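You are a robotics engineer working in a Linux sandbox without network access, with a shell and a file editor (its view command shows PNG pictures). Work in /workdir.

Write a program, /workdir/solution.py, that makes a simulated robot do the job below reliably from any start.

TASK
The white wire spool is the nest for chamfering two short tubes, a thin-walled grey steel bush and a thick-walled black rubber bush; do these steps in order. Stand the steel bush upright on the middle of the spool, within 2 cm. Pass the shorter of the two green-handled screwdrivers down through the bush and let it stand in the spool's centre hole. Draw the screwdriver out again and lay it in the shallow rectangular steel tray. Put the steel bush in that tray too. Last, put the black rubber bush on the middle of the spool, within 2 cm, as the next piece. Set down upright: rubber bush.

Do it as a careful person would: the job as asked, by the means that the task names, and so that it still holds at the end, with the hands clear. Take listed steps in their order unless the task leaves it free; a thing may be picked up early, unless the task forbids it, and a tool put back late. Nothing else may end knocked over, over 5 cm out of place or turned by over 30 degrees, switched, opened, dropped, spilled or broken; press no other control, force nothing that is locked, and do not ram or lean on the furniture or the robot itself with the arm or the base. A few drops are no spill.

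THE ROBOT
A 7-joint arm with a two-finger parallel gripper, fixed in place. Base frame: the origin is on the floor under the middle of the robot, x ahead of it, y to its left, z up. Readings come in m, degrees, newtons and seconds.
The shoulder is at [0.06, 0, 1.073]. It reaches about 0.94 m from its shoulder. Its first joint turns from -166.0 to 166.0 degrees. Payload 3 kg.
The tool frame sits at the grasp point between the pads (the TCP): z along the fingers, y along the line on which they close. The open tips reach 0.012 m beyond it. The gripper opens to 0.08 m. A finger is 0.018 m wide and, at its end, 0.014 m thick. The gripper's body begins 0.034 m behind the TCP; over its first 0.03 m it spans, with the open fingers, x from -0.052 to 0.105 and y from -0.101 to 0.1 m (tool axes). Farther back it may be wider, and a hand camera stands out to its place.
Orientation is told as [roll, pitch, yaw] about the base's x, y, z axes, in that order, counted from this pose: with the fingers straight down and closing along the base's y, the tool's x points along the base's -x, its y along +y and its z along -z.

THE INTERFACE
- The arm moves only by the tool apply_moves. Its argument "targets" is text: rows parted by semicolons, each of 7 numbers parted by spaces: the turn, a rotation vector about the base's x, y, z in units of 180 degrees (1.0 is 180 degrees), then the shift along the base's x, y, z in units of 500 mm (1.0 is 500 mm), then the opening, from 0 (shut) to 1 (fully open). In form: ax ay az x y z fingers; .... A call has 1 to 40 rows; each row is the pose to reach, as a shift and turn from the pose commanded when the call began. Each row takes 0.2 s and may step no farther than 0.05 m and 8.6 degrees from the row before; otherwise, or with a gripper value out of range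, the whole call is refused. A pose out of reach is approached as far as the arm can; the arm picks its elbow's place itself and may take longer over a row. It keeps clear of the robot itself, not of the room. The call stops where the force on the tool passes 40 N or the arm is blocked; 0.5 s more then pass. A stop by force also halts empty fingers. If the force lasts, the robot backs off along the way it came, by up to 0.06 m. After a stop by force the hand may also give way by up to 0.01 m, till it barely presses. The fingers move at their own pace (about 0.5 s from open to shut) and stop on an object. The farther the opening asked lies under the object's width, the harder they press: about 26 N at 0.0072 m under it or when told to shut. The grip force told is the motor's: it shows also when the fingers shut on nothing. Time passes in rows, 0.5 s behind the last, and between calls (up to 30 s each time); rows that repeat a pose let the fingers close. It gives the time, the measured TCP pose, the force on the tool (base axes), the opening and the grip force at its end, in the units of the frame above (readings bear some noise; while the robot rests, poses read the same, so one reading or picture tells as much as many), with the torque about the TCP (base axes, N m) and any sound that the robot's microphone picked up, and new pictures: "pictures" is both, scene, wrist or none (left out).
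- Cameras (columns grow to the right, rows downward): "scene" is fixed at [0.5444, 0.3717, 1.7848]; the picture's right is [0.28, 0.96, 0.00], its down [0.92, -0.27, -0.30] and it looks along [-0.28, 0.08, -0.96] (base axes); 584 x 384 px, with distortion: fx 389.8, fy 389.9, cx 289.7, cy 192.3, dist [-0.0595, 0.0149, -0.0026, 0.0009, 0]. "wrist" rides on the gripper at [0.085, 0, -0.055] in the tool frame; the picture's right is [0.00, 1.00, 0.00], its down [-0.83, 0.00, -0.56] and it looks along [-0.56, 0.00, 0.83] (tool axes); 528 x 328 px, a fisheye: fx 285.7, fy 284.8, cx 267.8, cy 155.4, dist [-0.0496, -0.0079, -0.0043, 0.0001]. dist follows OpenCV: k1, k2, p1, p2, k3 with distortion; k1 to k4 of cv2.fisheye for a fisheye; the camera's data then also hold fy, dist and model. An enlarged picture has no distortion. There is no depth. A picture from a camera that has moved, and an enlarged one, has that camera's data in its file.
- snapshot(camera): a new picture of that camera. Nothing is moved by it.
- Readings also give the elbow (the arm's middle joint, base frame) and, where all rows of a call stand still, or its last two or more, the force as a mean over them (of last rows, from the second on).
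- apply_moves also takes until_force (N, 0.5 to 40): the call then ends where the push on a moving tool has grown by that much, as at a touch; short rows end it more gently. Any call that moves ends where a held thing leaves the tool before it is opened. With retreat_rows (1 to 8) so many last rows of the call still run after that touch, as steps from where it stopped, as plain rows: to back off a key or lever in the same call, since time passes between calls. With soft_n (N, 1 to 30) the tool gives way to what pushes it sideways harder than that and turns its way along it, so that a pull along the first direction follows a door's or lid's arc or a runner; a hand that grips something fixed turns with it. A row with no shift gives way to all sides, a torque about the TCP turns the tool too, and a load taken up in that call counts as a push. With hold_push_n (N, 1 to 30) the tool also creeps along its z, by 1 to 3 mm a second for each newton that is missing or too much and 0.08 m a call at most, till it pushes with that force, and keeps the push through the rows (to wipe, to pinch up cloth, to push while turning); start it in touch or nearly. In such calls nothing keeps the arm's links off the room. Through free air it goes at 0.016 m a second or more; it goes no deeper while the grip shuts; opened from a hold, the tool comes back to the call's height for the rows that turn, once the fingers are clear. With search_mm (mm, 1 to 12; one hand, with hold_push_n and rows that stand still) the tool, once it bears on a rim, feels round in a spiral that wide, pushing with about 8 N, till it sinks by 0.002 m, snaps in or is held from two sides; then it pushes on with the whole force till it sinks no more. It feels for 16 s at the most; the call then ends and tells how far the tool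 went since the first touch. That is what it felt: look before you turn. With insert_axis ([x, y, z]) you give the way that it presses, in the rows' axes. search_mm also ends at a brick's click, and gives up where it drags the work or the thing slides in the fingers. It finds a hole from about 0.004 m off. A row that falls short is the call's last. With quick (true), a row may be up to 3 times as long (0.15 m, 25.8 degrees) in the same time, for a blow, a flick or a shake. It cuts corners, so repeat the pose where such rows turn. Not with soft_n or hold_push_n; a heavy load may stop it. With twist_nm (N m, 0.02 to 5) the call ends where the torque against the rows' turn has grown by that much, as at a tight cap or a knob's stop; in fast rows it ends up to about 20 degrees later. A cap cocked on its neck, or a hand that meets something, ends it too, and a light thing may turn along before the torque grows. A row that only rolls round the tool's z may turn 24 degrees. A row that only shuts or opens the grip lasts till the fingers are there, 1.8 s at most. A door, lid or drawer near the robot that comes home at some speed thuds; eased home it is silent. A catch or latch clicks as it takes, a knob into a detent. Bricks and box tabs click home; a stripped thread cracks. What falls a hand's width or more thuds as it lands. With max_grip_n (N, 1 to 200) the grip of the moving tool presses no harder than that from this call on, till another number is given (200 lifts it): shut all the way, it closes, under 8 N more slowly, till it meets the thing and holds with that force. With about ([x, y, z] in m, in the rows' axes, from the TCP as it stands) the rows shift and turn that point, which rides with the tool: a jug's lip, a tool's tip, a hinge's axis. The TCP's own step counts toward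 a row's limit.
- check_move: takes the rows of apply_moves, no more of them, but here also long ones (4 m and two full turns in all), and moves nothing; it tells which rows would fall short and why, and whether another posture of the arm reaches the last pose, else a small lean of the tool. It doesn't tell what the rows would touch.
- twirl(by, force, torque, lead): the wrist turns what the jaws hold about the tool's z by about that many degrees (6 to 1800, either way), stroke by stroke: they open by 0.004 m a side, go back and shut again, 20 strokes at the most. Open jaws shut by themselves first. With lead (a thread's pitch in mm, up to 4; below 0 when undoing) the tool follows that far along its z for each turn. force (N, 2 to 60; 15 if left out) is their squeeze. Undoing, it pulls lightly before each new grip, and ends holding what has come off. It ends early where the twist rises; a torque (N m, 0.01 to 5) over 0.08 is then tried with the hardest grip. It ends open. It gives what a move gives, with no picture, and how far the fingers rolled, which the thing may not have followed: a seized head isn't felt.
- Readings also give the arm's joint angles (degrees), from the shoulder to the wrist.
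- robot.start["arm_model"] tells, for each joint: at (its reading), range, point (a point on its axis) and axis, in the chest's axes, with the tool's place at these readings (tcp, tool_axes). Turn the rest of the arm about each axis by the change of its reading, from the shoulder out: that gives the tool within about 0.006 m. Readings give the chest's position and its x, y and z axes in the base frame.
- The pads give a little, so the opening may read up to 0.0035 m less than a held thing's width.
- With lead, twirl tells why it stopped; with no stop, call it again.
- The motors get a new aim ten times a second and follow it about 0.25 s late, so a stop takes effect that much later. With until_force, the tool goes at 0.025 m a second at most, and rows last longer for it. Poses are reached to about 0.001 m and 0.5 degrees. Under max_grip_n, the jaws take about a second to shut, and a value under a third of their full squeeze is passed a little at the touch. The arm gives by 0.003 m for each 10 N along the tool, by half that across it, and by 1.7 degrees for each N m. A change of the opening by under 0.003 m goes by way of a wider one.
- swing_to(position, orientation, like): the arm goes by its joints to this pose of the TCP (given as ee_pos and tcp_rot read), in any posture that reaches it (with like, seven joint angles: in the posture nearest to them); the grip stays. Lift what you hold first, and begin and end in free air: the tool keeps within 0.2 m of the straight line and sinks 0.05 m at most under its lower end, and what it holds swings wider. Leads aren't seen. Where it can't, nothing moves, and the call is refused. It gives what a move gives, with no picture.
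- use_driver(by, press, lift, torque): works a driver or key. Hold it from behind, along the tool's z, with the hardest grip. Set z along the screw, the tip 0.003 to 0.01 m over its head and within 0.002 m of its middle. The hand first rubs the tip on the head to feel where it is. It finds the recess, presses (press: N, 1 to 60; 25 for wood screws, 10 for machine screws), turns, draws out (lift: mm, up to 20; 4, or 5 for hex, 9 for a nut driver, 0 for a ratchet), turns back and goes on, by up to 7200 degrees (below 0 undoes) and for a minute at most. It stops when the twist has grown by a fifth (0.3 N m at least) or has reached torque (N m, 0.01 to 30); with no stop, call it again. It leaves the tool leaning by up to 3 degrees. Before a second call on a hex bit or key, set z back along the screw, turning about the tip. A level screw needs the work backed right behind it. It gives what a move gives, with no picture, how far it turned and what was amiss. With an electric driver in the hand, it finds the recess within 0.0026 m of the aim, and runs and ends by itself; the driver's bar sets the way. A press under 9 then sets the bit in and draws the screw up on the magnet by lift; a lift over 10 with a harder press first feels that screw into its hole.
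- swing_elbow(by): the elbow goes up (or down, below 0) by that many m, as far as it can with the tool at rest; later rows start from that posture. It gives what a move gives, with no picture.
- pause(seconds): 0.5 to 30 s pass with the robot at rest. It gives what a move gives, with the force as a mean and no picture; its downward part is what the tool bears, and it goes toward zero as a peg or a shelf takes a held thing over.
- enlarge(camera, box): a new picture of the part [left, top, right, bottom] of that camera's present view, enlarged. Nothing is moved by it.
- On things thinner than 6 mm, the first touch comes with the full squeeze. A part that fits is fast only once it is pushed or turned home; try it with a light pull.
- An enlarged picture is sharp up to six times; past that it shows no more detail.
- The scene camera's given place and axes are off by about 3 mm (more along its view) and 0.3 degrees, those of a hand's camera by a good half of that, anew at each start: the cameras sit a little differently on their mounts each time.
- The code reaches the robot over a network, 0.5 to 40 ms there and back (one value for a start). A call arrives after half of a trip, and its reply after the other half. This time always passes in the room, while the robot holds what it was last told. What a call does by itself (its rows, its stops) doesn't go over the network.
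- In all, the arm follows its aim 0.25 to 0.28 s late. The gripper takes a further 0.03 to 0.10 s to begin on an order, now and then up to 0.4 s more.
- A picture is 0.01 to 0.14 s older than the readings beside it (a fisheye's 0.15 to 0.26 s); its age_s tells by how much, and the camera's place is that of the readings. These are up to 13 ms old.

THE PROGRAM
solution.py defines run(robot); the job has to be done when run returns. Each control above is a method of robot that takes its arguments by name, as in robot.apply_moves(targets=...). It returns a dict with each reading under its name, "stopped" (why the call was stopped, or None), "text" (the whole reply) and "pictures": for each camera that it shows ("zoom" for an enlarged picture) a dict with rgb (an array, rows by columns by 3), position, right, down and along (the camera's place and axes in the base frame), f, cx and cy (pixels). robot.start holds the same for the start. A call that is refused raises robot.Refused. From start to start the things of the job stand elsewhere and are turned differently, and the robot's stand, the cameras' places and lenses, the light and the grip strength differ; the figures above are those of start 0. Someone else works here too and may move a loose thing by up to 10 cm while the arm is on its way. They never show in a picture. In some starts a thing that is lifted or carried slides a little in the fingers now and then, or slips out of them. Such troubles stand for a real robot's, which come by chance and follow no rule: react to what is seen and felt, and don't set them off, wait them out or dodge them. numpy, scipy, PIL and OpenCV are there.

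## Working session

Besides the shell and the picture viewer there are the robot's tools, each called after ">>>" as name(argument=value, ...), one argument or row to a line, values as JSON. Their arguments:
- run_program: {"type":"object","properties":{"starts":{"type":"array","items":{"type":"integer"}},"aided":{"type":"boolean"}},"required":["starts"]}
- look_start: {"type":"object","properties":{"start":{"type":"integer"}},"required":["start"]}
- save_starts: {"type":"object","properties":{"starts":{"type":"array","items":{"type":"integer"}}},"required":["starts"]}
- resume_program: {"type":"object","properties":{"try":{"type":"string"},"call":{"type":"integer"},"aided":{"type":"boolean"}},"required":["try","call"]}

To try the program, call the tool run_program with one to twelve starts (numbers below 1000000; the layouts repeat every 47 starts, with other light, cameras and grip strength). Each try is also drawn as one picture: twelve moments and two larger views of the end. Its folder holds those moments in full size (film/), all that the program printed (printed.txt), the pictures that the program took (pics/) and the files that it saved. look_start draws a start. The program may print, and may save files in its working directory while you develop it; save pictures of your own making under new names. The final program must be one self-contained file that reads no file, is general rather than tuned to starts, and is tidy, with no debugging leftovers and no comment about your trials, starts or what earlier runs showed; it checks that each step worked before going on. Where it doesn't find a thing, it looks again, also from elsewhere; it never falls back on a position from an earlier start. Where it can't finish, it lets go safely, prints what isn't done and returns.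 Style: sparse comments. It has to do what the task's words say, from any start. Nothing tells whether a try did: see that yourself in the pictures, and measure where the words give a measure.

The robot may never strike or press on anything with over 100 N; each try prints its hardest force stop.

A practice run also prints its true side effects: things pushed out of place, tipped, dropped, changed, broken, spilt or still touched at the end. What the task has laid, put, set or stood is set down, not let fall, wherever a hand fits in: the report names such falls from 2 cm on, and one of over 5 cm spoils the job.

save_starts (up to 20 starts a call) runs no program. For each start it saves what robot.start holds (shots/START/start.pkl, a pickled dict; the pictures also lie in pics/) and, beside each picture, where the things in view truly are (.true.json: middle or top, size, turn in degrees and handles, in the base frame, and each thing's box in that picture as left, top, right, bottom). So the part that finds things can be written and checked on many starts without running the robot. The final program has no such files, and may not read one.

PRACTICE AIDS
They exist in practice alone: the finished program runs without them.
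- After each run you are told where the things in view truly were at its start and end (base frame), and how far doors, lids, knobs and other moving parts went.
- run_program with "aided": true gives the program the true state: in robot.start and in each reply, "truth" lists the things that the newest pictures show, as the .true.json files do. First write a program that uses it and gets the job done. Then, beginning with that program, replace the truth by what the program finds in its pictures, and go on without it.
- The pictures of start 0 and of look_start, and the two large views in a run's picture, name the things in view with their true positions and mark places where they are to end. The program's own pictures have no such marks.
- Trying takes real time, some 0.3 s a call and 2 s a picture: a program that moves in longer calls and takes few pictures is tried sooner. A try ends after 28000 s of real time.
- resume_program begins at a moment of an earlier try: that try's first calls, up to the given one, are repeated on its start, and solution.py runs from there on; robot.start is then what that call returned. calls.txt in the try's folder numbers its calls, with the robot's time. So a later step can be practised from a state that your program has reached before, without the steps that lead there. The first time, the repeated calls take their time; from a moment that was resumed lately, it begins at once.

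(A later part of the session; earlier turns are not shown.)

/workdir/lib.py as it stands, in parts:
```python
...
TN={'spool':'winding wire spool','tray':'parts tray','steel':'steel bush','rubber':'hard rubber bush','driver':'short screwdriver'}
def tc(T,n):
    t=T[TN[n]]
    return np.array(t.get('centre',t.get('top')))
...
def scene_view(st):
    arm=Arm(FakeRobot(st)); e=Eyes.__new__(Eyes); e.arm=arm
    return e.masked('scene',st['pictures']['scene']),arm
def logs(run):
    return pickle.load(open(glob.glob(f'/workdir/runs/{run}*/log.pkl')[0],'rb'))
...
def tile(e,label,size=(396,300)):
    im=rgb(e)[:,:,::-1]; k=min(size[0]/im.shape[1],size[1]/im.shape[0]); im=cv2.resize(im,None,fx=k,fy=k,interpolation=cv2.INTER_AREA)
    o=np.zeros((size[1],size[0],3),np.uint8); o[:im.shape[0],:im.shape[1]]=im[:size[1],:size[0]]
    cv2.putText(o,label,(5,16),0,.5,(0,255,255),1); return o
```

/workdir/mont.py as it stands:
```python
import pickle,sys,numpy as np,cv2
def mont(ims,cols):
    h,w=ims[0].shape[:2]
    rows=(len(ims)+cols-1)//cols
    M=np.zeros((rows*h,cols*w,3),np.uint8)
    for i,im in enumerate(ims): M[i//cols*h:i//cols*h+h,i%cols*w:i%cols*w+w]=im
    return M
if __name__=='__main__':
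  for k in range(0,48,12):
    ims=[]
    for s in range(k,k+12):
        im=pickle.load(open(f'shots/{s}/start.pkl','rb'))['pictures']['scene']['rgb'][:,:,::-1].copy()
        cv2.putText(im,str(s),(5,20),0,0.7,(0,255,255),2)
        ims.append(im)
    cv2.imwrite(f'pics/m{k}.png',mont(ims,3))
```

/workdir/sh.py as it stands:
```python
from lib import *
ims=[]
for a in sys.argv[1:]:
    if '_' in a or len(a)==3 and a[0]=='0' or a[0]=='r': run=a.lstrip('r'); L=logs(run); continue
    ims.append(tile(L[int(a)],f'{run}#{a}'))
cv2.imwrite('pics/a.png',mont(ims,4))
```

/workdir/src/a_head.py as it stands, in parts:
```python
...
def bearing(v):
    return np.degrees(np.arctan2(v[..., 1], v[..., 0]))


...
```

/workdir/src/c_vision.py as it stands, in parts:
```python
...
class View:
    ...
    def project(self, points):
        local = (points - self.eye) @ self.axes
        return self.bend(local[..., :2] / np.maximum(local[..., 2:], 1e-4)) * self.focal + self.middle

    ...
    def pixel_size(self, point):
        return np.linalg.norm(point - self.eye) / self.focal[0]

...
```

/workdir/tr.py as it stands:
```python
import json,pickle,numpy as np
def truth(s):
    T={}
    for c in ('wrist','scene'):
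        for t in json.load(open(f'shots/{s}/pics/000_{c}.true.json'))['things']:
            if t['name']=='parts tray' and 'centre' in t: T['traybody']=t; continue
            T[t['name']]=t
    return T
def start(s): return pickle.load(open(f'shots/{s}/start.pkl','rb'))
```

View /workdir/runs/010_start6/film.png

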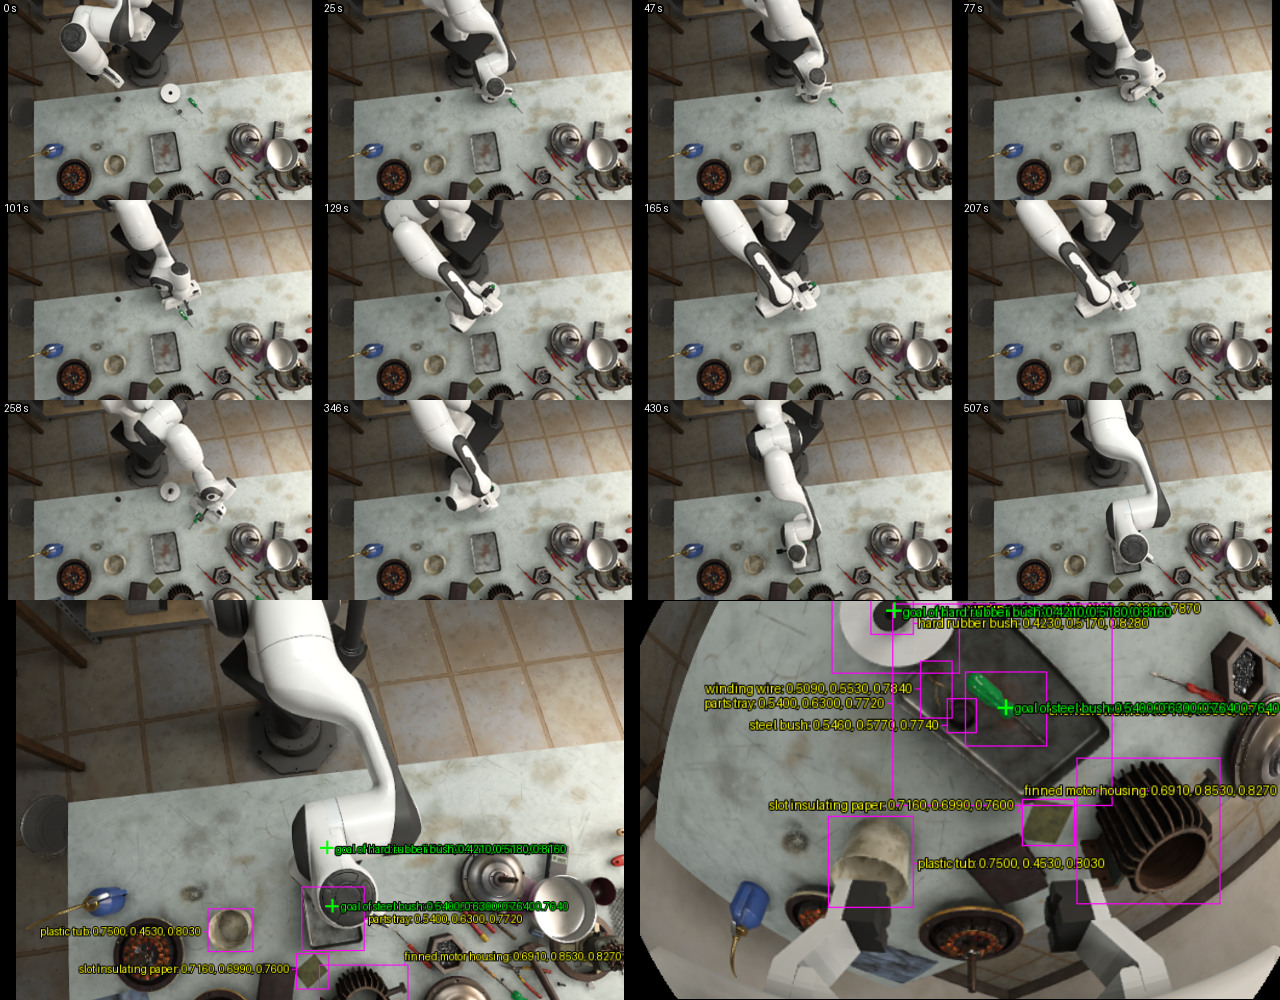

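```bash
cd /workdir && cat > lg.sh <<'E'
#!/bin/bash
grep -v -E "find_spool|find_tray|grasp cost|  bush #|   lying|still |handle_ends|^ *[0-9.]+ look " runs/$1*/log.txt | sed -E 's/array\(//g; s/ +/ /g; s/\[0. 0. 1.\]//; s/stopped in row/row/; s/the force on the tool changed b?y?/force/' | cut -c1-170
E
chmod +x lg.sh; ./lg.sh 010_start6 | awk '$1>240' | head -90
```

```text
 242.1 find driver #39 True [0.253 0.656 0.77 ] [ 1. -0.002 0. ] [-0.1 -0.4 0. ] tilt 0 [0.76, 0.78]
 244.8 find spool #40 True [0.249 0.435 0.815] [-2.2 -1.9] tilt 0 [0.76, 0.815]
 244.8 find steel #41 True [0.249 0.44 0.825]  [-1.9 -0.6 0. ] tilt 0 [0.815, 0.835]
 244.8 pick driver in_hole (348s)
 248.2 find driver #42 True [0.254 0.656 0.77 ] [ 1. -0.001 0. ] [ 0. -0.4 0. ] tilt 0 [0.76, 0.78]
 251.6 find driver #43 True [0.253 0.656 0.77 ] [ 1. -0.001 0. ] [-0.5 -0.4 0. ] tilt 0 [0.76, 0.78]
 256.8 lower False 0.6 mm above end
 258.3 grip 0.0190 [-6.178 0. 5.391] [0.766 0. 0.643]
 260.1 inhand driver #44 w 0.0190 [-5.045 0. 3.822] ang 40.8 toolerr ([ 0.826, -0.097, -1.918]), 'tilt', 0, [0.8, 0.82])
 260.1 stand_driver (372s)
 267.9 inhand driver #45 w 0.0190 [-1.578 0. 5.052] ang 39.0 toolerr ([ 3.441, -0.08 , -3.848]), 'tilt', 90, [0.858, 0.98])
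 279.5 STOP row 10: force [0.2491, 0.4446, 0.8801] [0.8, 0.9, 0.9] 0.019
 279.5 lower True 30.1 mm above end
 283.1 recover the screwdriver did not go through the bush into the hole (424s)
 289.5 find spool #46 True [0.253 0.438 0.815] [2.4 0.7] tilt 0 [0.76, 0.815]
 289.5 find steel #47 True [0.252 0.44 0.825]  [0.9 0.4 0. ] tilt 0 [0.815, 0.835]
 289.5 stand_driver (437s)
 293.7 inhand driver #48 w 0.0190 [-2.545 0. 6.286] ang 38.5 toolerr ([ 3.311, -0.021, -2.988]), 'tilt', 92, [0.859, 0.982])
 305.7 STOP row 11: force [0.258, 0.444, 0.8792] [0.0, -0.7, 1.1] 0.019
 305.7 lower True 29.3 mm above end
 309.2 recover the screwdriver did not go through the bush into the hole (474s)
 315.5 find spool #49 True [0.251 0.44 0.815] [-0.4 2.9] tilt 0 [0.76, 0.815]
 315.5 find steel #50 True [0.25 0.44 0.825]  [-0.7 0.4 0. ] tilt 0 [0.815, 0.835]
 315.5 stand_driver (490s)
 319.9 inhand driver #51 w 0.0190 [-3.076 0. 7.33 ] ang 37.9 toolerr ([ 2.046, -0.204, -2.083]), 'tilt', 92, [0.859, 0.983])
 324.6 STOP row 6: force [0.2576, 0.4362, 0.9348] [-0.9, 0.5, 1.5] 0.019
 324.6 lower True 85.3 mm above end
 326.3 recover the screwdriver did not go through the bush into the hole (509s)
 332.0 find spool #52 True [0.251 0.44 0.815] [-0.2 2.9] tilt 0 [0.76, 0.815]
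 332.0 find steel #53 True [0.25 0.441 0.825]  [-0.7 0.6 0. ] tilt 0 [0.815, 0.835]
 332.0 stand_driver (522s)
 336.6 inhand driver #54 w 0.0190 [-3.199 0. 7.71 ] ang 37.7 toolerr ([ 2.769, 0.229, -2.263]), 'tilt', 93, [0.86, 0.984])
 350.4 STOP row 19: force [0.2577, 0.4377, 0.8618] [-0.1, 0.6, 1.0] 0.019
 350.4 lower True 11.1 mm above end
 350.4 let_go (557s)
 355.6 standing 0.79 [0.246 0.442 0.86 ] [ 0.085 -0.036 -0.996]
 355.6 find driver #56 True [0.246 0.442 0.86 ] [ 0.085 -0.036 -0.996] [ 0.1 -0.1 0.2] tilt 88 [0.759, 0.883]
 362.5 find tray #57 True [0.542 0.627 0.785] [0.676 0.737 0. ] [ 3.2 -2. ] tilt 0 [0.76, 0.785]
 362.5 pick driver in_tray (576s)
 367.5 find spool #58 True [0.253 0.438 0.815] [2.3 1. ] tilt 0 [0.76, 0.815]
 367.5 standing 0.88 [0.249 0.442 0.86 ] [ 0.047 -0.031 -0.998]
 367.5 find driver #58 True [0.249 0.442 0.86 ] [ 0.047 -0.031 -0.998] [1.4 0. 0.4] tilt 88 [0.759, 0.883]
 372.9 standing 0.73 [0.249 0.442 0.86 ] [ 0.089 -0.017 -0.996]
 372.9 find driver #59 True [0.249 0.442 0.86 ] [ 0.089 -0.017 -0.996] [ 2.9 -0. 0.2] tilt 88 [0.759, 0.883]
 377.3 lower False -0.6 mm above end
 378.8 grip 0.0199 [-2.565 0. 6.06 ] [ 0.952 -0. 0.308]
 382.9 inhand driver #60 w 0.0199 [-1.236 0. 4.387] ang 22.0 toolerr ([ 1.783, 0.022, -2.4 ]), 'tilt', 88, [0.859, 0.983])
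 382.9 put in_tray tray (608s)
 387.9 inhand driver #61 w 0.0199 [-1.246 0. 3.794] ang 22.9 toolerr ([ 1.376, 0.597, -2.354]), 'tilt', 16, [0.807, 0.833])
 393.7 STOP row 7: force [0.5156, 0.5986, 0.7827] [0.5, 0.4, -0.6] 0.0199
 393.7 lower True 16.7 mm above end
 393.7 let_go (623s)
 400.3 find driver #62 True [0.514 0.601 0.774] [0.671 0.741 0. ] [0.8 0.8 0. ] tilt 0 [0.764, 0.784]
 400.3 pick steel in_tray (631s)
 404.4 find spool #63 True [0.253 0.439 0.815] [2. 1.5] tilt 0 [0.76, 0.815]
 404.4 find steel #64 True [0.25 0.441 0.825]  [ 0.1 -0.4 0. ] tilt 0 [0.815, 0.835]
 407.1 find steel #65 True [0.25 0.441 0.825]  [0.5 0.4 0. ] tilt 0 [0.815, 0.835]
 414.3 lower False 0.4 mm above end
 415.9 grip 0.0320 [ 0.145 -0. 5.4 ] [ 0. 0. -1.]
 417.6 put in_tray tray (662s)
 422.5 inhand steel #66 w 0.0320 [ 0.145 -0. 5.4 ] ang -90.0 toolerr ([ 1.345, -0.003, -0.002]), 'tilt', 0, [0.815, 0.835])
 429.1 STOP row 11: force [0.545, 0.576, 0.7795] [-0.1, 0.1, 1.0] 0.032
 429.1 lower True 12.1 mm above end
 429.1 let_go (693s)
 435.5 find steel #68 True [0.545 0.577 0.774]  [-1.5 -0.2 0. ] tilt 0 [0.764, 0.784]
 435.5 pick rubber on_spool (707s)
 440.7 find rubber #70 True [0.47 0.219 0.773]  [-2.4 -0.5 0. ] tilt 0 [0.76, 0.786]
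 442.9 find rubber #72 True [0.47 0.22 0.773]  [-2. -0.3 0. ] tilt 0 [0.76, 0.786]
 447.3 lower False 0.4 mm above end
 448.9 grip 0.0291 [-0.166 -0. 4.3 ] [ 0.002 -0. -1. ]
 450.6 put on_spool spool (728s)
 454.8 inhand rubber #73 w 0.0291 [-0.166 -0. 4.3 ] ang -89.9 toolerr ([-0.948, -0.049, 0.699]), 'tilt', 0, [0.864, 0.89])
 454.8 find spool #73 False 
 456.7 find spool #74 False 
 461.6 find spool #75 False 
 466.1 find spool #76 True [0.418 0.518 0.815] [-3.2 -0.3] tilt 0 [0.76, 0.815]
 468.7 find spool #77 True [0.422 0.516 0.815] [ 1.2 -2.2] tilt 0 [0.76, 0.815]
 471.5 inhand rubber #78 w 0.0291 [-0.166 -0. 4.3 ] ang -89.9 toolerr ([-0.291, -0.291, 0.601]), 'tilt', 0, [0.865, 0.891])
 471.5 find spool #78 True [0.422 0.517 0.815] [ 1. -1.2] tilt 0 [0.76, 0.815]
 478.0 STOP row 11: force [0.4223, 0.5175, 0.8317] [-0.5, 0.0, 0.4] 0.0291
 478.0 lower True 11.4 mm above end
 478.0 let_go (784s)
 484.6 find spool #79 True [0.422 0.517 0.815] [ 1. -1.3] tilt 0 [0.76, 0.815]
 484.6 find rubber #80 True [0.421 0.517 0.828]  [-1.7 -0.4 0. ] tilt 0 [0.815, 0.841]
 487.4 find tray #81 True [0.541 0.633 0.785] [0.68 0.734 0. ] [1. 3.] tilt 0 [0.76, 0.785]
 489.9 find driver #82 True [0.514 0.601 0.774] [0.673 0.739 0. ] [-1.5 -0.8 0. ] tilt 0 [0.764, 0.784]
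 491.5 find steel #88 False 
 497.2 find steel #95 False 
 503.3 find steel #98 True [0.545 0.58 0.774]  [-0.7 3. 0. ] tilt 0 [0.764, 0.784]
 503.3 leave (836s)
```

```bash
cd /workdir && python sh.py r010_start6 8 9 11 13 14 15 63 65 66 67 73 76; python - <<'E'
from lib import *
L=logs('010_start6')
for i in (8,9,13,14,15,63,65,66,67,69,73,76):
    e=L[i]; print(i,e['p'],'az %.0f'%bearing(e['R'][:,0]),e['R'][:,2],np.degrees(e['joints']).round(),[(t['name'][:12],t.get('centre'),t.get('tilt')) for t in e['truth'] if 'wi' in t['name']])
E
```

```text
8 [0.254 0.444 0.883] az -150 [-0.18  -0.108 -0.978] [ 45.  12.  20. 133.   4.  46.  32.] [('winding wire', [0.257, 0.445, 0.787], 0), ('winding wire', [0.292, 0.455, 0.857], None)]
9 [0.267 0.454 0.937] az -150 [-0.185 -0.099 -0.978] [ 44.   8.  20. 129.   5.  54.  30.] [('winding wire', [0.257, 0.445, 0.787], 0), ('winding wire', [0.29, 0.46, 0.824], None)]
13 [0.248 0.451 0.881] az -135 [-0.001  0.004 -1.   ] [ 46.  10.  21. 140.  -6.  31.  27.] [('winding wire', [0.257, 0.445, 0.787], 0), ('winding wire', [0.29, 0.46, 0.824], None)]
14 [0.255 0.445 0.878] az -135 [-0.005  0.005 -1.   ] [ 44.  10.  21. 140.  -6.  31.  26.] [('winding wire', [0.255, 0.44, 0.791], 4), ('winding wire', [0.294, 0.448, 0.859], None)]
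15 [0.247 0.436 0.938] az -135 [ 0.005  0.    -1.   ] [ 43.  -1.  23. 141.   0.  39.  22.] [('winding wire', [0.251, 0.437, 0.787], 0), ('winding wire', [0.291, 0.447, 0.83], None)]
63 [0.258 0.443 0.936] az 45 [ 0.001  0.001 -1.   ] [  41.    1.   25.  139.   -1.   39. -159.] [('winding wire', [0.251, 0.437, 0.787], 0), ('winding wire', [0.289, 0.424, 0.824], None)]
65 [0.25  0.441 0.88 ] az 45 [ 0.001  0.001 -1.   ] [  42.    9.   24.  141.   -7.   31. -154.] [('winding wire', [0.251, 0.437, 0.787], 0), ('winding wire', [0.289, 0.424, 0.824], None)]
66 [0.548 0.576 0.83 ] az -42 [-0.004 -0.001 -1.   ] [ 50.  54.   0.  70.   0.  55. -88.] [('winding wire', [0.421, 0.518, 0.787], 0), ('winding wire', [0.514, 0.554, 0.806], None)]
67 [0.549 0.571 0.887] az -45 [ 0.005  0.005 -1.   ] [ 49.  48.   1.  73.  -1.  58. -85.] [('winding wire', [0.421, 0.518, 0.787], 0), ('winding wire', [0.509, 0.553, 0.784], None)]
69 [0.476 0.211 0.885] az -60 [ 0.003  0.002 -1.   ] [ 33.   5.  -6. 144.   1.  30. -94.] [('winding wire', [0.421, 0.518, 0.787], 0), ('winding wire', [0.509, 0.553, 0.784], None)]
73 [0.253 0.438 0.881] az -15 [ 0.004  0.006 -1.   ] [ 54.   8.  12. 142.  -3.  30. -96.] [('winding wire', [0.421, 0.518, 0.787], 0), ('winding wire', [0.509, 0.553, 0.784], None)]
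76 [0.309 0.424 1.023] az -15 [ 0.006  0.002 -1.   ] [  43.   -7.   16.  134.    2.   53. -107.] [('winding wire', [0.421, 0.518, 0.787], 0), ('winding wire', [0.509, 0.553, 0.784], None)]
```

View /workdir/pics/a.png

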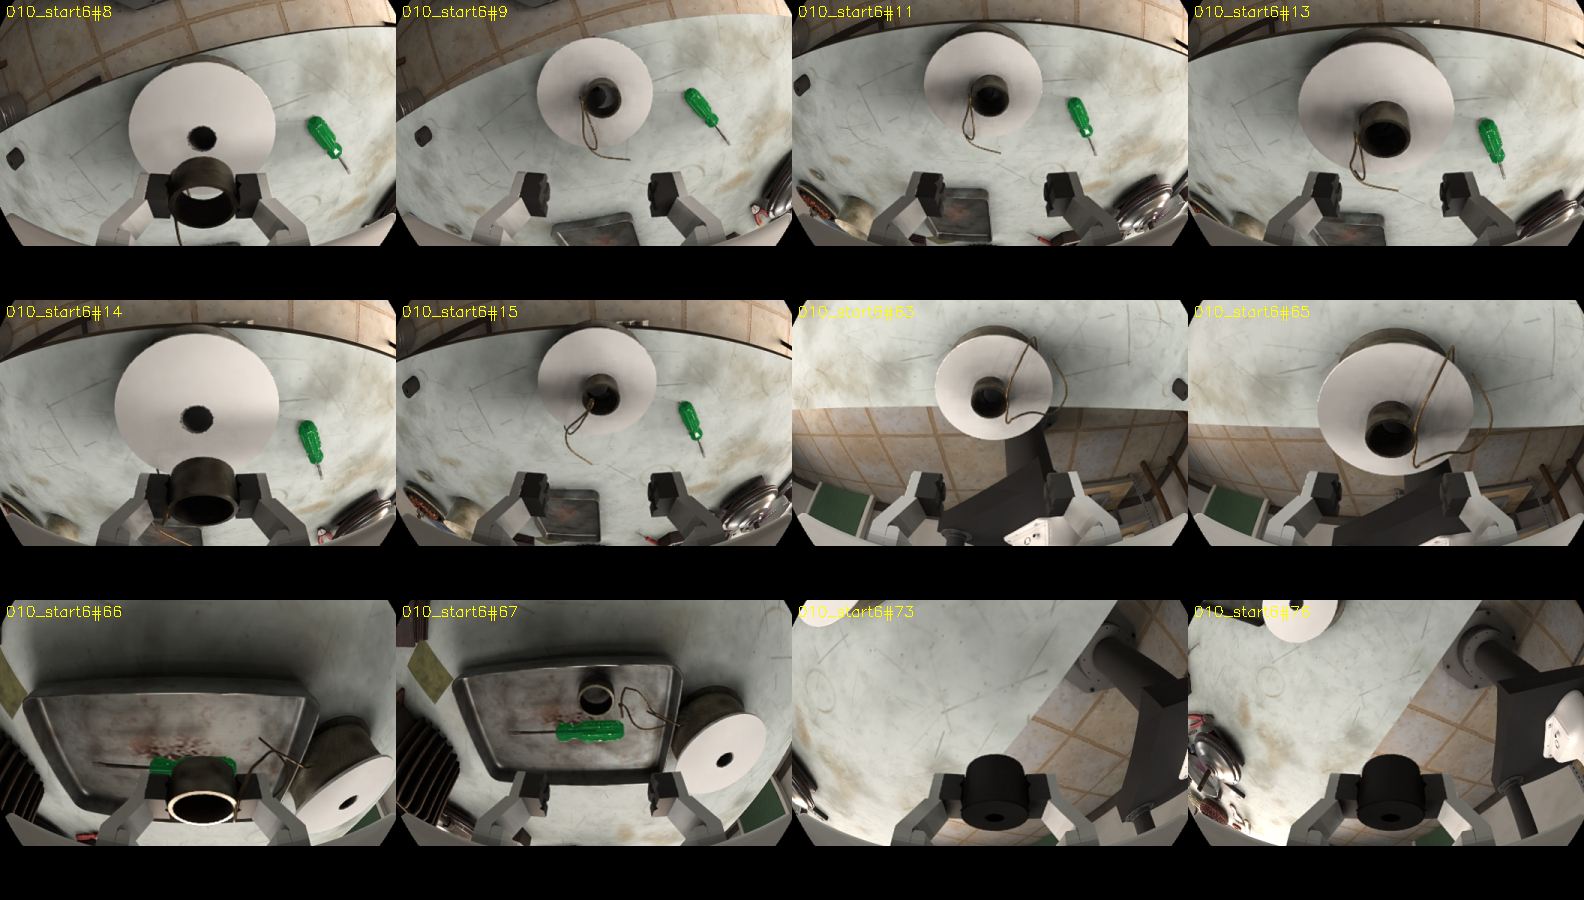

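```bash
cd /workdir && python - <<'E'
from lib import *
ims=[]
for run,idx in (('010_start6',(4,5,6,7)),('010_start2',(2,3,4,5)),('010_start17',(2,3,4)),('010_start31',(3,))):
    L=logs(run)
    for i in idx: ims.append(tile(L[i],f'{run}#{i}',(528,328)))
cv2.imwrite('pics/a.png',mont(ims,3))
for s in range(0,47,3):
    T=truth(s)
    if 'winding wire' in T: print(s,{k:v for k,v in T['winding wire'].items() if k not in('name','box')},T[TN['spool']]['centre'],T[TN['spool']]['yaw'])
E
```

```text
0 {'centre': [0.251, 0.38, 0.76], 'corners': [[0.219, 0.313, 0.708], [0.219, 0.313, 0.708], [0.295, 0.454, 0.789], [0.295, 0.454, 0.789]], 'top_z': 0.789} [0.343, 0.432, 0.787] -9.0
12 {'centre': [0.239, 0.357, 0.757], 'corners': [[0.221, 0.29, 0.722], [0.223, 0.289, 0.698], [0.269, 0.436, 0.789], [0.269, 0.436, 0.789]], 'top_z': 0.789} [0.32, 0.424, 0.787] 1.0
15 {'centre': [0.182, 0.707, 0.776], 'corners': [[0.203, 0.622, 0.789], [0.203, 0.622, 0.789], [0.158, 0.798, 0.761], [0.158, 0.798, 0.761]], 'top_z': 0.789} [0.154, 0.602, 0.787] -143.0
18 {'centre': [0.271, 0.578, 0.794], 'corners': [[0.309, 0.525, 0.801], [0.309, 0.525, 0.801], [0.217, 0.649, 0.778], [0.217, 0.649, 0.778]], 'top_z': 0.822} [0.359, 0.541, 0.787] 23.0
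27 {'centre': [0.38, 0.126, 0.759], 'corners': [[0.322, 0.083, 0.703], [0.322, 0.083, 0.703], [0.453, 0.169, 0.789], [0.453, 0.169, 0.789]], 'top_z': 0.789} [0.485, 0.127, 0.787] -38.0
33 {'centre': [0.23, 0.539, 0.778], 'corners': [[0.149, 0.505, 0.789], [0.313, 0.581, 0.761], [0.313, 0.581, 0.761], [0.149, 0.505, 0.789]], 'top_z': 0.791} [0.132, 0.554, 0.787] 125.0
36 {'centre': [0.354, 0.514, 0.772], 'corners': [[0.293, 0.453, 0.79], [0.298, 0.451, 0.788], [0.411, 0.596, 0.772], [0.411, 0.596, 0.772]], 'top_z': 0.79} [0.295, 0.506, 0.788] 103.0
42 {'centre': [0.578, 0.262, 0.767], 'corners': [[0.525, 0.215, 0.79], [0.538, 0.201, 0.774], [0.638, 0.338, 0.761], [0.638, 0.338, 0.761]], 'top_z': 0.79} [0.519, 0.267, 0.788] 111.0
```

View /workdir/pics/a.png

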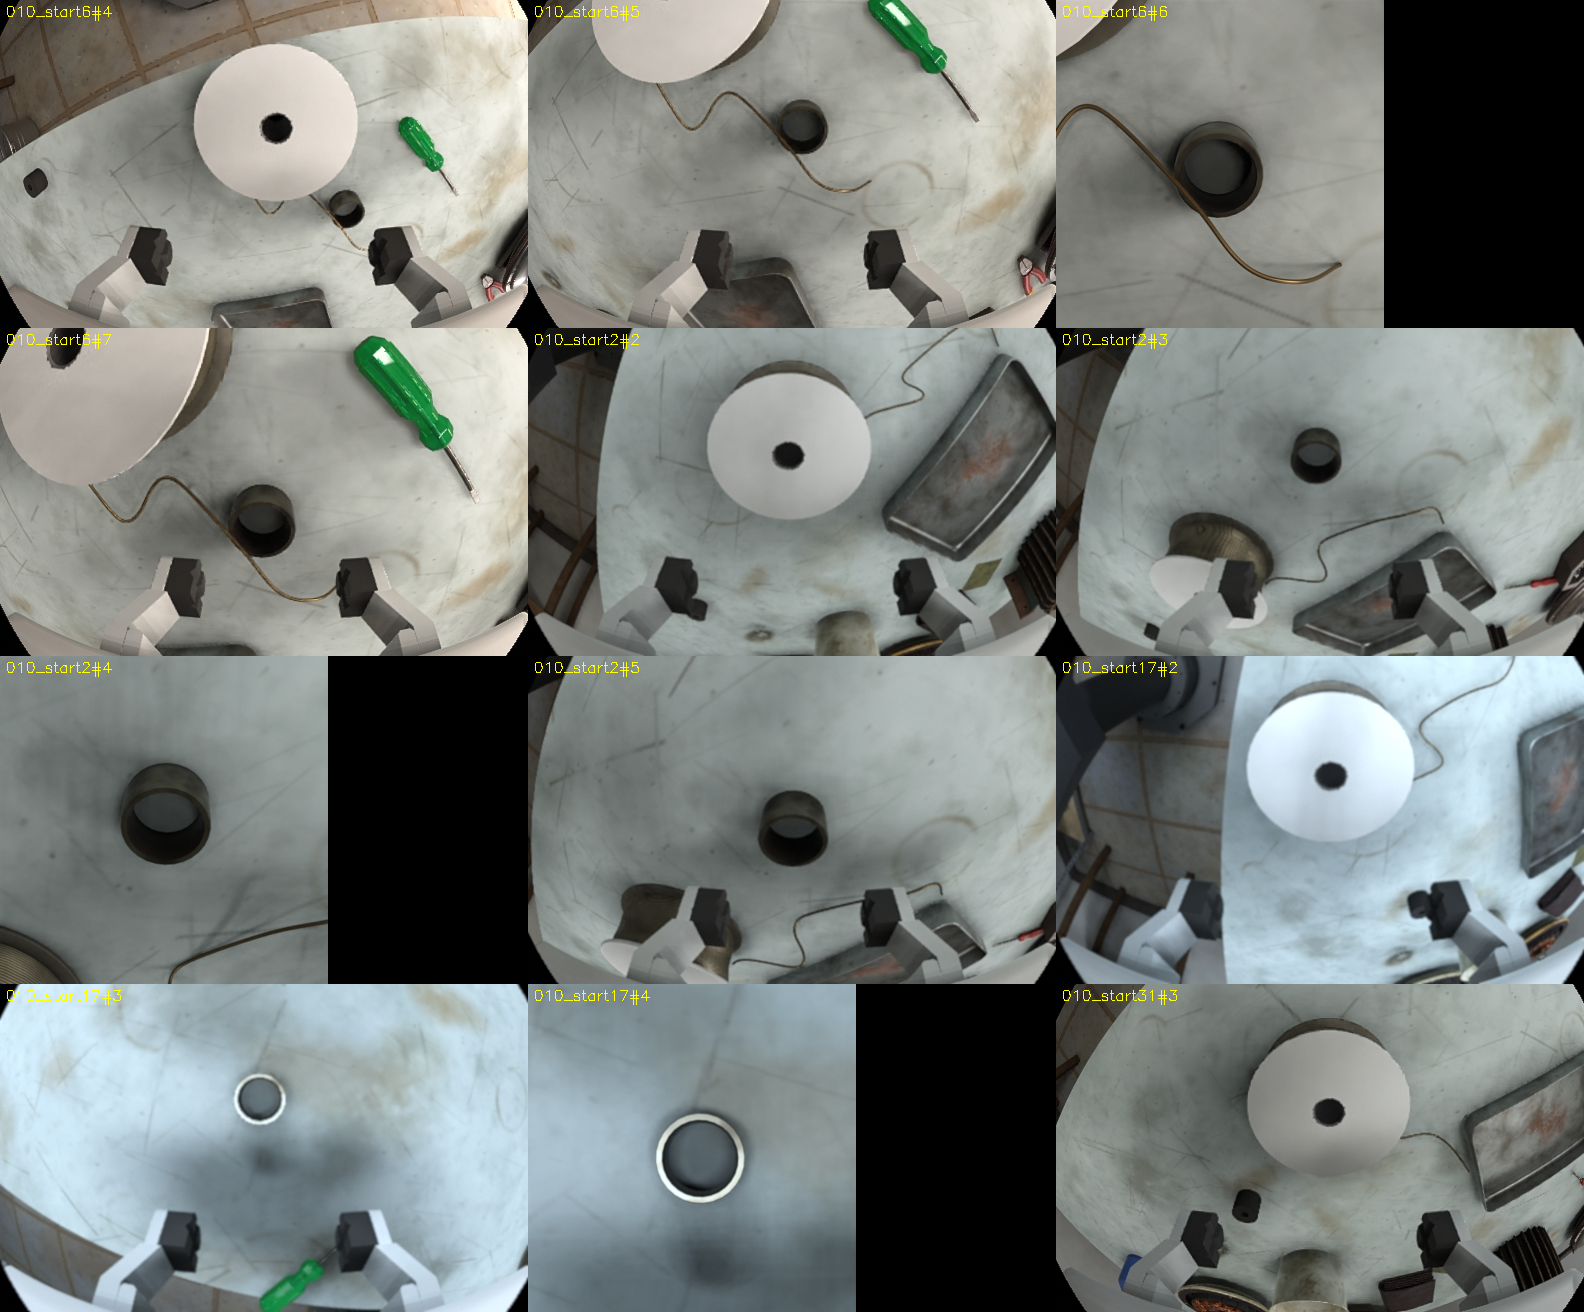

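```bash
cd /workdir && python - <<'E'
from lib import *
ims=[]
for s in range(47):
    st=start(s); v,arm=scene_view(st); T=truth(s); c=tc(T,'spool')
    u=v.project(c); k=1.4*v.pixel_size(c)/0.0026*1.0; size=260
    M=np.array([[k,0,size/2-k*u[0]],[0,k,size/2-k*u[1]-20]])
    im=cv2.warpAffine(st['pictures']['scene']['rgb'][:,:,::-1].copy(),M,(size,size-30),flags=cv2.INTER_CUBIC)
    g=cv2.GaussianBlur(im,(0,0),2); im=cv2.addWeighted(im,2.2,g,-1.2,0)
    cv2.putText(im,str(s),(3,14),0,.5,(0,255,255),1); ims.append(im)
cv2.imwrite('pics/a.png',mont(ims+[ims[0]*0],7))
E
```

```text
(no output)
```

View /workdir/pics/a.png

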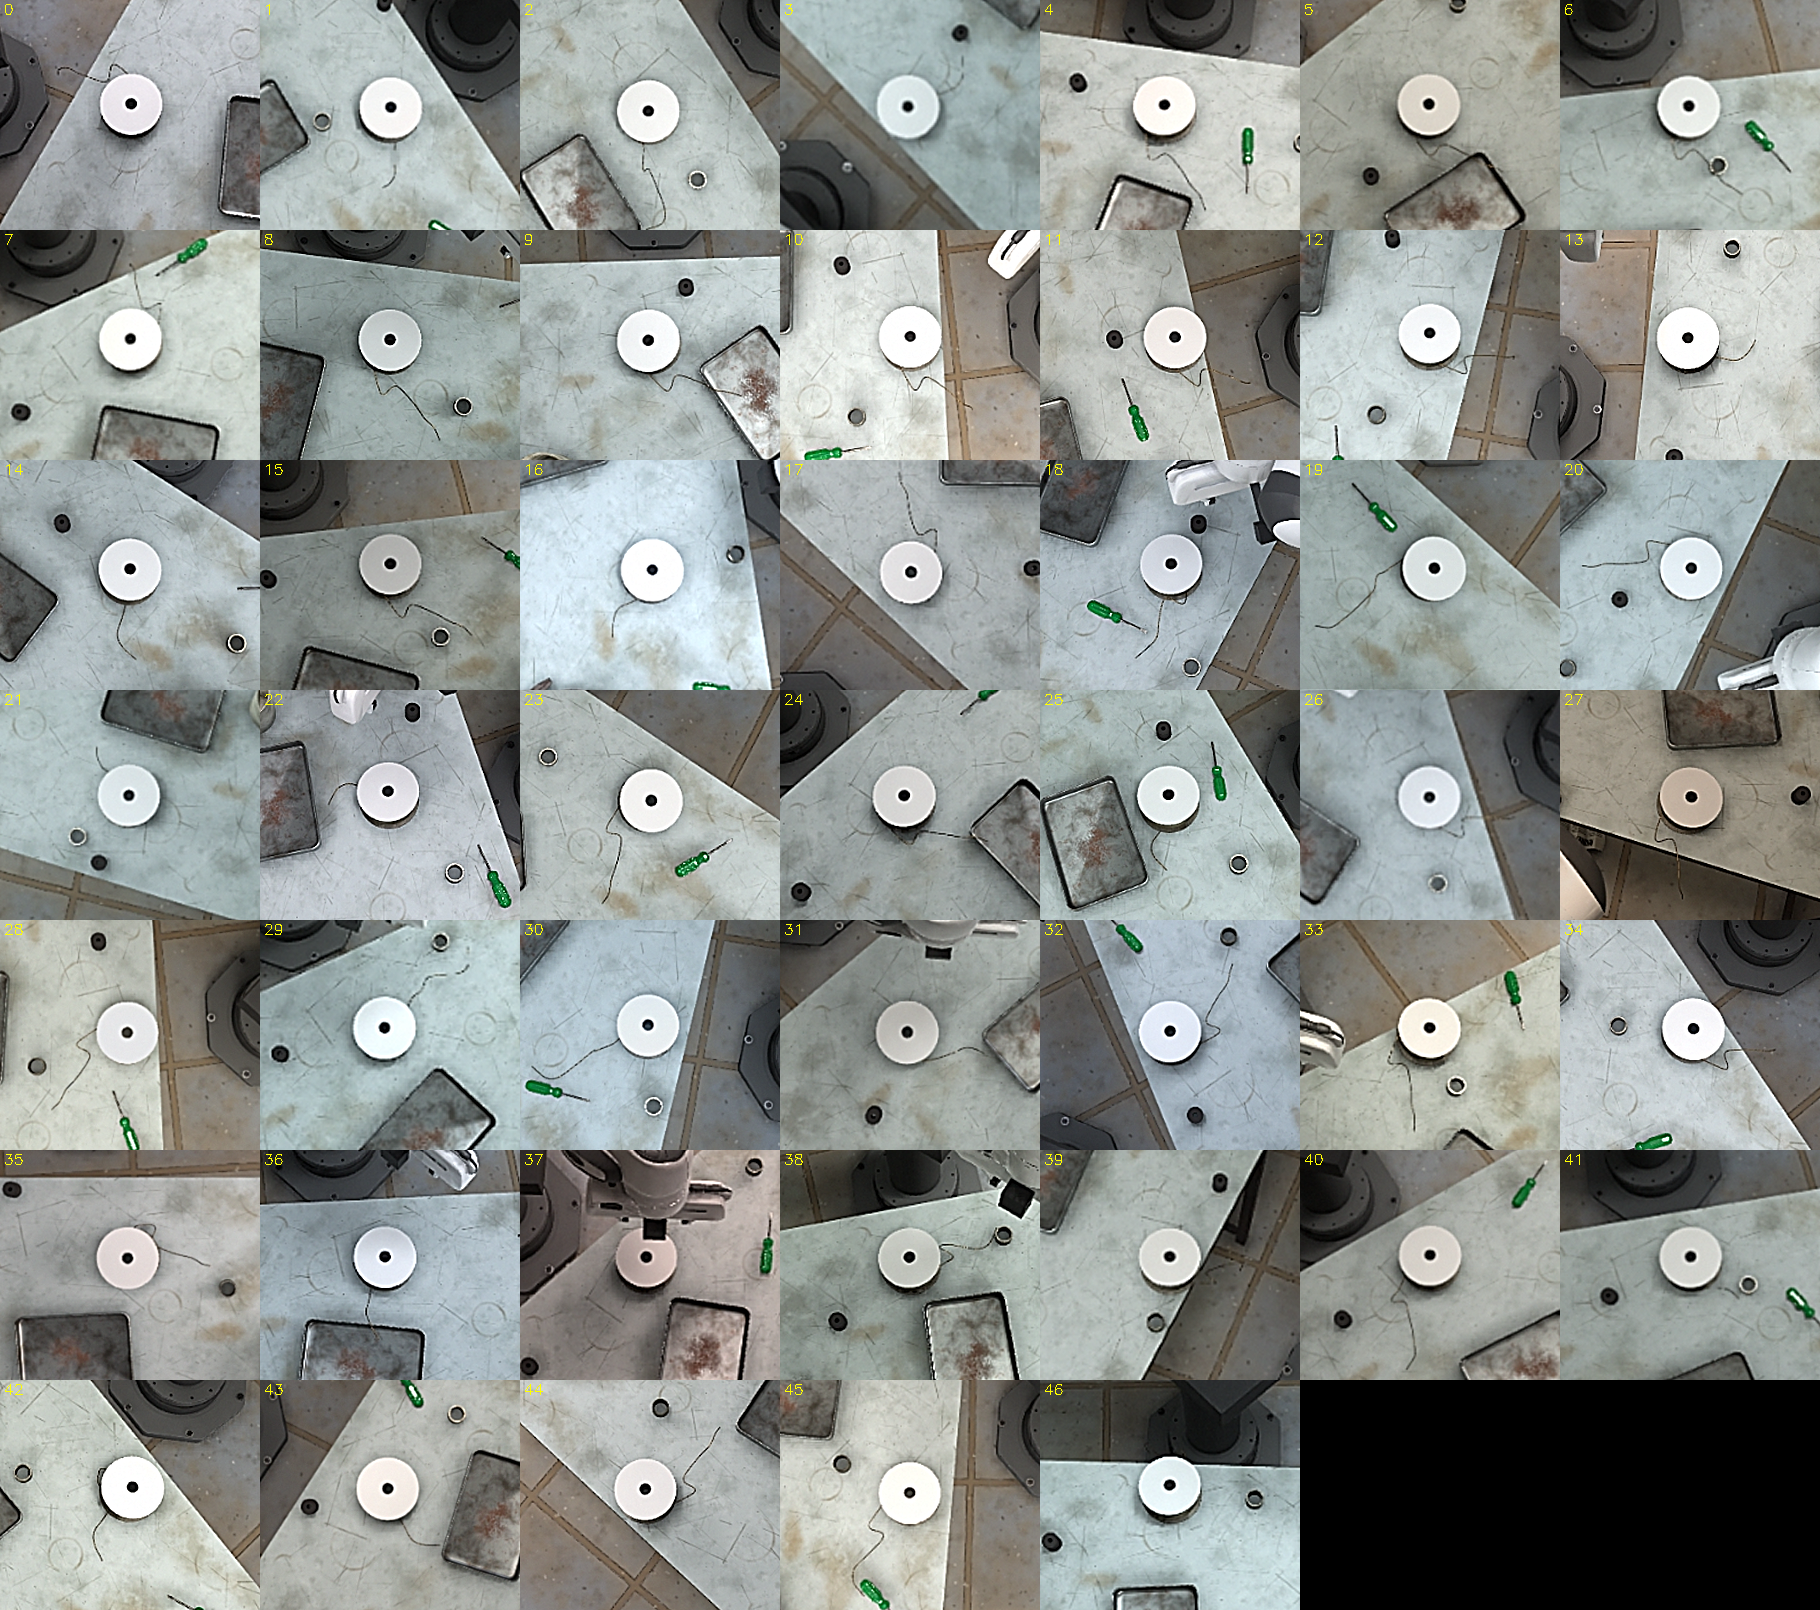

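```bash
cd /workdir && for r in 010_start17 010_start31 010_start2; do echo == $r; ./lg.sh $r | grep -E "inhand driver|grip|lower True|recover|put |left the" | awk '{print}' | head -48 | cut -c1-140; done
```

```text
== 010_start17
 39.0 grip 0.0324 [-4.221 -0. 6.322] [ 0.572 0. -0.82 ]
 40.7 put on_spool spool (51s)
 53.9 lower True 12.1 mm above end
 86.5 grip 0.0191 [-4.124 0. 5.154] [ 0.769 -0. 0.639]
 88.3 inhand driver #23 w 0.0191 [-1.022 0. 1.215] ang 40.3 toolerr ([ 4.329, -0.055, -3.035]), 'tilt', 0, [0.799, 0.819])
 95.5 inhand driver #24 w 0.0191 [-0.094 0. 1.463] ang 40.1 toolerr ([ 5.439, 0.201, -2.858]), 'tilt', 89, [0.86, 0.983])
 106.4 lower True 27.3 mm above end
 110.1 recover the screwdriver did not go through the bush into the hole (139s)
 121.5 inhand driver #27 w 0.0191 [-1.26 0. 2.972] ang 39.3 toolerr ([ 3.778, 0.066, -1.401]), 'tilt', 89, [0.862, 0.985])
 133.4 lower True 27.3 mm above end
 137.1 recover the screwdriver did not go through the bush into the hole (175s)
 148.0 inhand driver #30 w 0.0191 [-1.387 0. 3.346] ang 39.1 toolerr ([ 3.628, -0.15 , -1.779]), 'tilt', 90, [0.863, 0.986])
 158.1 lower True 26.6 mm above end
 161.8 recover the screwdriver did not go through the bush into the hole (210s)
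 172.6 inhand driver #33 w 0.0191 [-1.112 0. 3.08 ] ang 39.2 toolerr ([ 4.713, 0.24 , -1.348]), 'tilt', 90, [0.863, 0.986])
 182.6 lower True 27.0 mm above end
 186.3 recover the screwdriver did not go through the bush into the hole (246s)
 196.7 inhand driver #36 w 0.0191 [-1.261 0. 2.971] ang 39.3 toolerr ([ 3.542, -0.01 , -1.634]), 'tilt', 90, [0.862, 0.985])
 200.8 lower True 83.2 mm above end
 202.5 recover the screwdriver did not go through the bush into the hole (272s)
 213.4 inhand driver #39 w 0.0191 [-1.813 0. 3.504] ang 39.1 toolerr ([ 3.905, -0.101, -1.297]), 'tilt', 90, [0.862, 0.985])
 217.4 lower True 84.4 mm above end
 219.1 recover the screwdriver did not go through the bush into the hole (302s)
 220.8 put on_bench None (305s)
 230.7 inhand driver #40 w 0.0191 [-0.094 0. 2.254] ang 41.0 toolerr ([ 4.525, -0.201, -1.336]), 'tilt', 0, [0.807, 0.827])
 236.5 lower True 17.5 mm above end
 258.8 grip 0.0191 [-4.622 0. 5.649] [0.765 0. 0.644]
 260.5 inhand driver #46 w 0.0191 [-1.872 0. 2.003] ang 41.6 toolerr ([ 3.964, -0.315, -1.758]), 'tilt', 0, [0.799, 0.819])
 272.1 inhand driver #47 w 0.0191 [-2.66 0. 3.39] ang 40.9 toolerr ([ 3.636, -0.41 , -0.333]), 'tilt', 89, [0.861, 0.984])
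 282.1 lower True 27.4 mm above end
 285.9 recover the screwdriver did not go through the bush into the hole (410s)
 296.8 inhand driver #50 w 0.0191 [-2.374 0. 3.615] ang 40.7 toolerr ([ 3.923, -0.217, -0.864]), 'tilt', 89, [0.861, 0.984])
 309.6 lower True 9.2 mm above end
 351.6 grip 0.0202 [-1.433 -0. 6.37 ] [ 0.962 -0. 0.273]
 355.7 inhand driver #58 w 0.0202 [2.395 0. 4.14 ] ang 22.2 toolerr ([ 3.86 , -0.895, -1.215]), 'tilt', 88, [0.859, 0.982])
 355.7 put in_tray tray (513s)
 362.2 inhand driver #59 w 0.0202 [1.784 0. 2.749] ang 23.5 toolerr ([ 2.625, -0.442, -2.284]), 'tilt', 19, [0.807, 0.835])
 368.6 lower True 18.6 mm above end
 388.6 grip 0.0315 [ 2.07 -0. 7.211] [-0.252 0. -0.968]
 390.4 put in_tray tray (564s)
 410.5 lower True 12.1 mm above end
 457.9 grip 0.0289 [ 0.506 -0. 3.403] [ 0.005 0. -1. ]
 459.6 put on_spool spool (685s)
 468.1 lower True 11.9 mm above end
== 010_start31
 25.1 grip 0.0320 [-0.178 -0. 5.202] [-0.003 -0. -1. ]
 26.8 put on_spool spool (36s)
 28.9 STOP row 8: the held thing left the tool; th [0.2106, 0.7422, 0.8517] [2.2, -0.7, 1.6] 0.0
 28.9 recover the steel bush slipped out of the fingers (38s)
 55.1 grip 0.0306 [-0.549 0. 4.703] [ 0.002 0. -1. ]
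 56.8 put on_spool spool (73s)
 69.5 lower True 17.3 mm above end
 94.5 grip 0.0191 [-5.759 0. 5.752] [ 0.772 -0. 0.636]
 96.3 inhand driver #23 w 0.0191 [-5.831 0. 5.363] ang 44.3 toolerr ([-1.484, -0.102, 1.757]), 'tilt', 1, [0.799, 0.82])
 108.7 inhand driver #24 w 0.0191 [-6.236 0. 6.152] ang 44.0 toolerr ([-1.832, 0.132, 3.194]), 'tilt', 85, [0.86, 0.984])
 115.2 lower True 66.6 mm above end
 117.6 recover the screwdriver did not go through the bush into the hole (155s)
 126.3 inhand driver #27 w 0.0191 [-6.172 0. 6.212] ang 43.9 toolerr ([-1.361, -0.517, 3.579]), 'tilt', 86, [0.86, 0.983])
 136.1 lower True 29.7 mm above end
 139.7 recover the screwdriver did not go through the bush into the hole (184s)
 148.7 inhand driver #30 w 0.0191 [-5.73 0. 6.636] ang 43.4 toolerr ([-0.693, 0.12 , 1.003]), 'tilt', 88, [0.86, 0.983])
 161.3 lower True 30.0 mm above end
 164.8 recover the screwdriver did not go through the bush into the hole (218s)
 174.0 inhand driver #33 w 0.0191 [-5.701 0. 7.237] ang 43.1 toolerr ([-0.342, -0.15 , 1.533]), 'tilt', 88, [0.859, 0.983])
 183.7 lower True 29.8 mm above end
 187.3 recover the screwdriver did not go through the bush into the hole (250s)
 196.1 inhand driver #36 w 0.0191 [-4.566 0. 10.017] ang 40.8 toolerr ([ 1.517, -0.016, -1.895]), 'tilt', 91, [0.857, 0.98])
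 202.1 lower True 65.5 mm above end
 204.4 recover the screwdriver did not go through the bush into the hole (276s)
 214.0 inhand driver #39 w 0.0191 [-4.497 0. 10.072] ang 40.7 toolerr ([ 1.96 , 0.001, -1.979]), 'tilt', 94, [0.859, 0.983])
 224.9 lower True 30.9 mm above end
 228.5 recover the screwdriver did not go through the bush into the hole (315s)
 230.0 put on_bench None (318s)
 239.9 inhand driver #40 w 0.0191 [-3.588 0. 9.605] ang 48.9 toolerr ([-1.755, -0.161, 1.656]), 'tilt', 4, [0.803, 0.831])
 247.3 lower True 10.3 mm above end
 268.3 grip 0.0189 [-4.798 0. 4.719] [ 0.765 -0. 0.644]
 270.0 inhand driver #46 w 0.0189 [-5.377 0. 4.016] ang 42.1 toolerr ([-0.859, -0.51 , 0.585]), 'tilt', 0, [0.801, 0.821])
 280.6 inhand driver #47 w 0.0189 [-5.778 0. 5.258] ang 41.3 toolerr ([-0.186, -0.257, 1.533]), 'tilt', 88, [0.86, 0.983])
 292.2 lower True 11.5 mm above end
 322.6 grip 0.0188 [-2.548 0. 6.713] [ 0.932 -0. 0.362]
 326.7 inhand driver #53 w 0.0188 [-2.098 0. 5.58 ] ang 23.4 toolerr ([-0.945, -0.089, 1.98 ]), 'tilt', 86, [0.859, 0.983])
 326.7 put in_tray tray (467s)
 331.9 inhand driver #54 w 0.0188 [-2.658 0. 4.87 ] ang 24.0 toolerr ([-2.28 , -0.352, 1.734]), 'tilt', 6, [0.81, 0.841])
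 336.9 lower True 15.0 mm above end
 358.4 grip 0.0312 [-0.545 -0. 5.6 ] [ 0.002 -0. -1. ]
 360.1 put in_tray tray (524s)
 363.5 STOP row 13: the held thing left the tool; t [0.4339, 0.557, 0.8527] [-0.9, 0.6, -0.9] 0.0002
 363.5 recover the steel bush slipped out of the fingers (529s)
 403.6 recover no hand pose is both in reach and clear (600s)
 417.2 recover no hand pose is both in reach and clear (620s)
 429.1 recover no hand pose is both in reach and clear (640s)
 442.3 recover no hand pose is both in reach and clear (660s)
 454.3 recover no hand pose is both in reach and clear (680s)
== 010_start2
 17.2 grip 0.0321 [ 0.33 -0. 4.8 ] [ 0. -0. -1.]
 18.9 put on_spool spool (28s)
 30.2 lower True 12.0 mm above end
 79.0 grip 0.0190 [ 0.063 -0. 4.89 ] [ 1. 0. -0.003]
 81.0 STOP row 6: the held thing left the tool; th [0.0203, 0.7547, 0.8152] [0.4, -0.1, 0.3] 0.0003
 81.0 recover the short screwdriver slipped out of the fingers (104s)
 108.5 grip 0.0187 [1.062 0. 5.196] [ 1. 0. -0.003]
 110.2 inhand driver #19 w 0.0187 [0.517 0. 2.545] ang 6.8 toolerr ([-1.076, -0.146, 1.898]), 'tilt', 0, [0.801, 0.821])
 110.2 put on_bench None (140s)
 114.1 STOP row 16: the held thing left the tool; t [0.0286, 0.7527, 0.8203] [0.3, 0.4, -0.4] 0.0
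 114.1 recover the short screwdriver slipped out of the fingers (144s)
 138.3 grip 0.0190 [-2.853 -0. 5.731] [ 0.906 -0. 0.424]
 140.1 inhand driver #25 w 0.0190 [-2.406 0. 3.558] ang 28.1 toolerr ([-1.306, 0.164, -1.496]), 'tilt', 0, [0.801, 0.82])
 146.2 inhand driver #26 w 0.0190 [-2.101 0. 4.512] ang 27.1 toolerr ([-0.813, -0.141, -0.812]), 'tilt', 87, [0.859, 0.982])
 157.8 lower True 12.4 mm above end
 187.9 grip 0.0189 [-3.148 0. 6.29 ] [ 0.942 -0. 0.336]
 192.0 inhand driver #32 w 0.0189 [10.433 0. 10.569] ang 18.2 toolerr ([ 0.266, 0.098, -5.066]), 'tilt', 88, [0.844, 0.967])
 192.0 put in_tray tray (236s)
 197.2 inhand driver #33 w 0.0188 [11.821 0. 10.421] ang 18.4 toolerr ([ 0.859, -0.229, -8.247]), 'tilt', 46, [0.796, 0.837])
 203.5 lower True 20.4 mm above end
 222.7 grip 0.0324 [-2.429 0. 6.915] [ 0.405 0. -0.914]
 224.4 put in_tray tray (282s)
 241.1 lower True 11.9 mm above end
 262.7 grip 0.0294 [0.065 0. 4.4 ] [-0.003 0. -1. ]
 264.4 put on_spool spool (341s)
 275.8 lower True 11.8 mm above end
```

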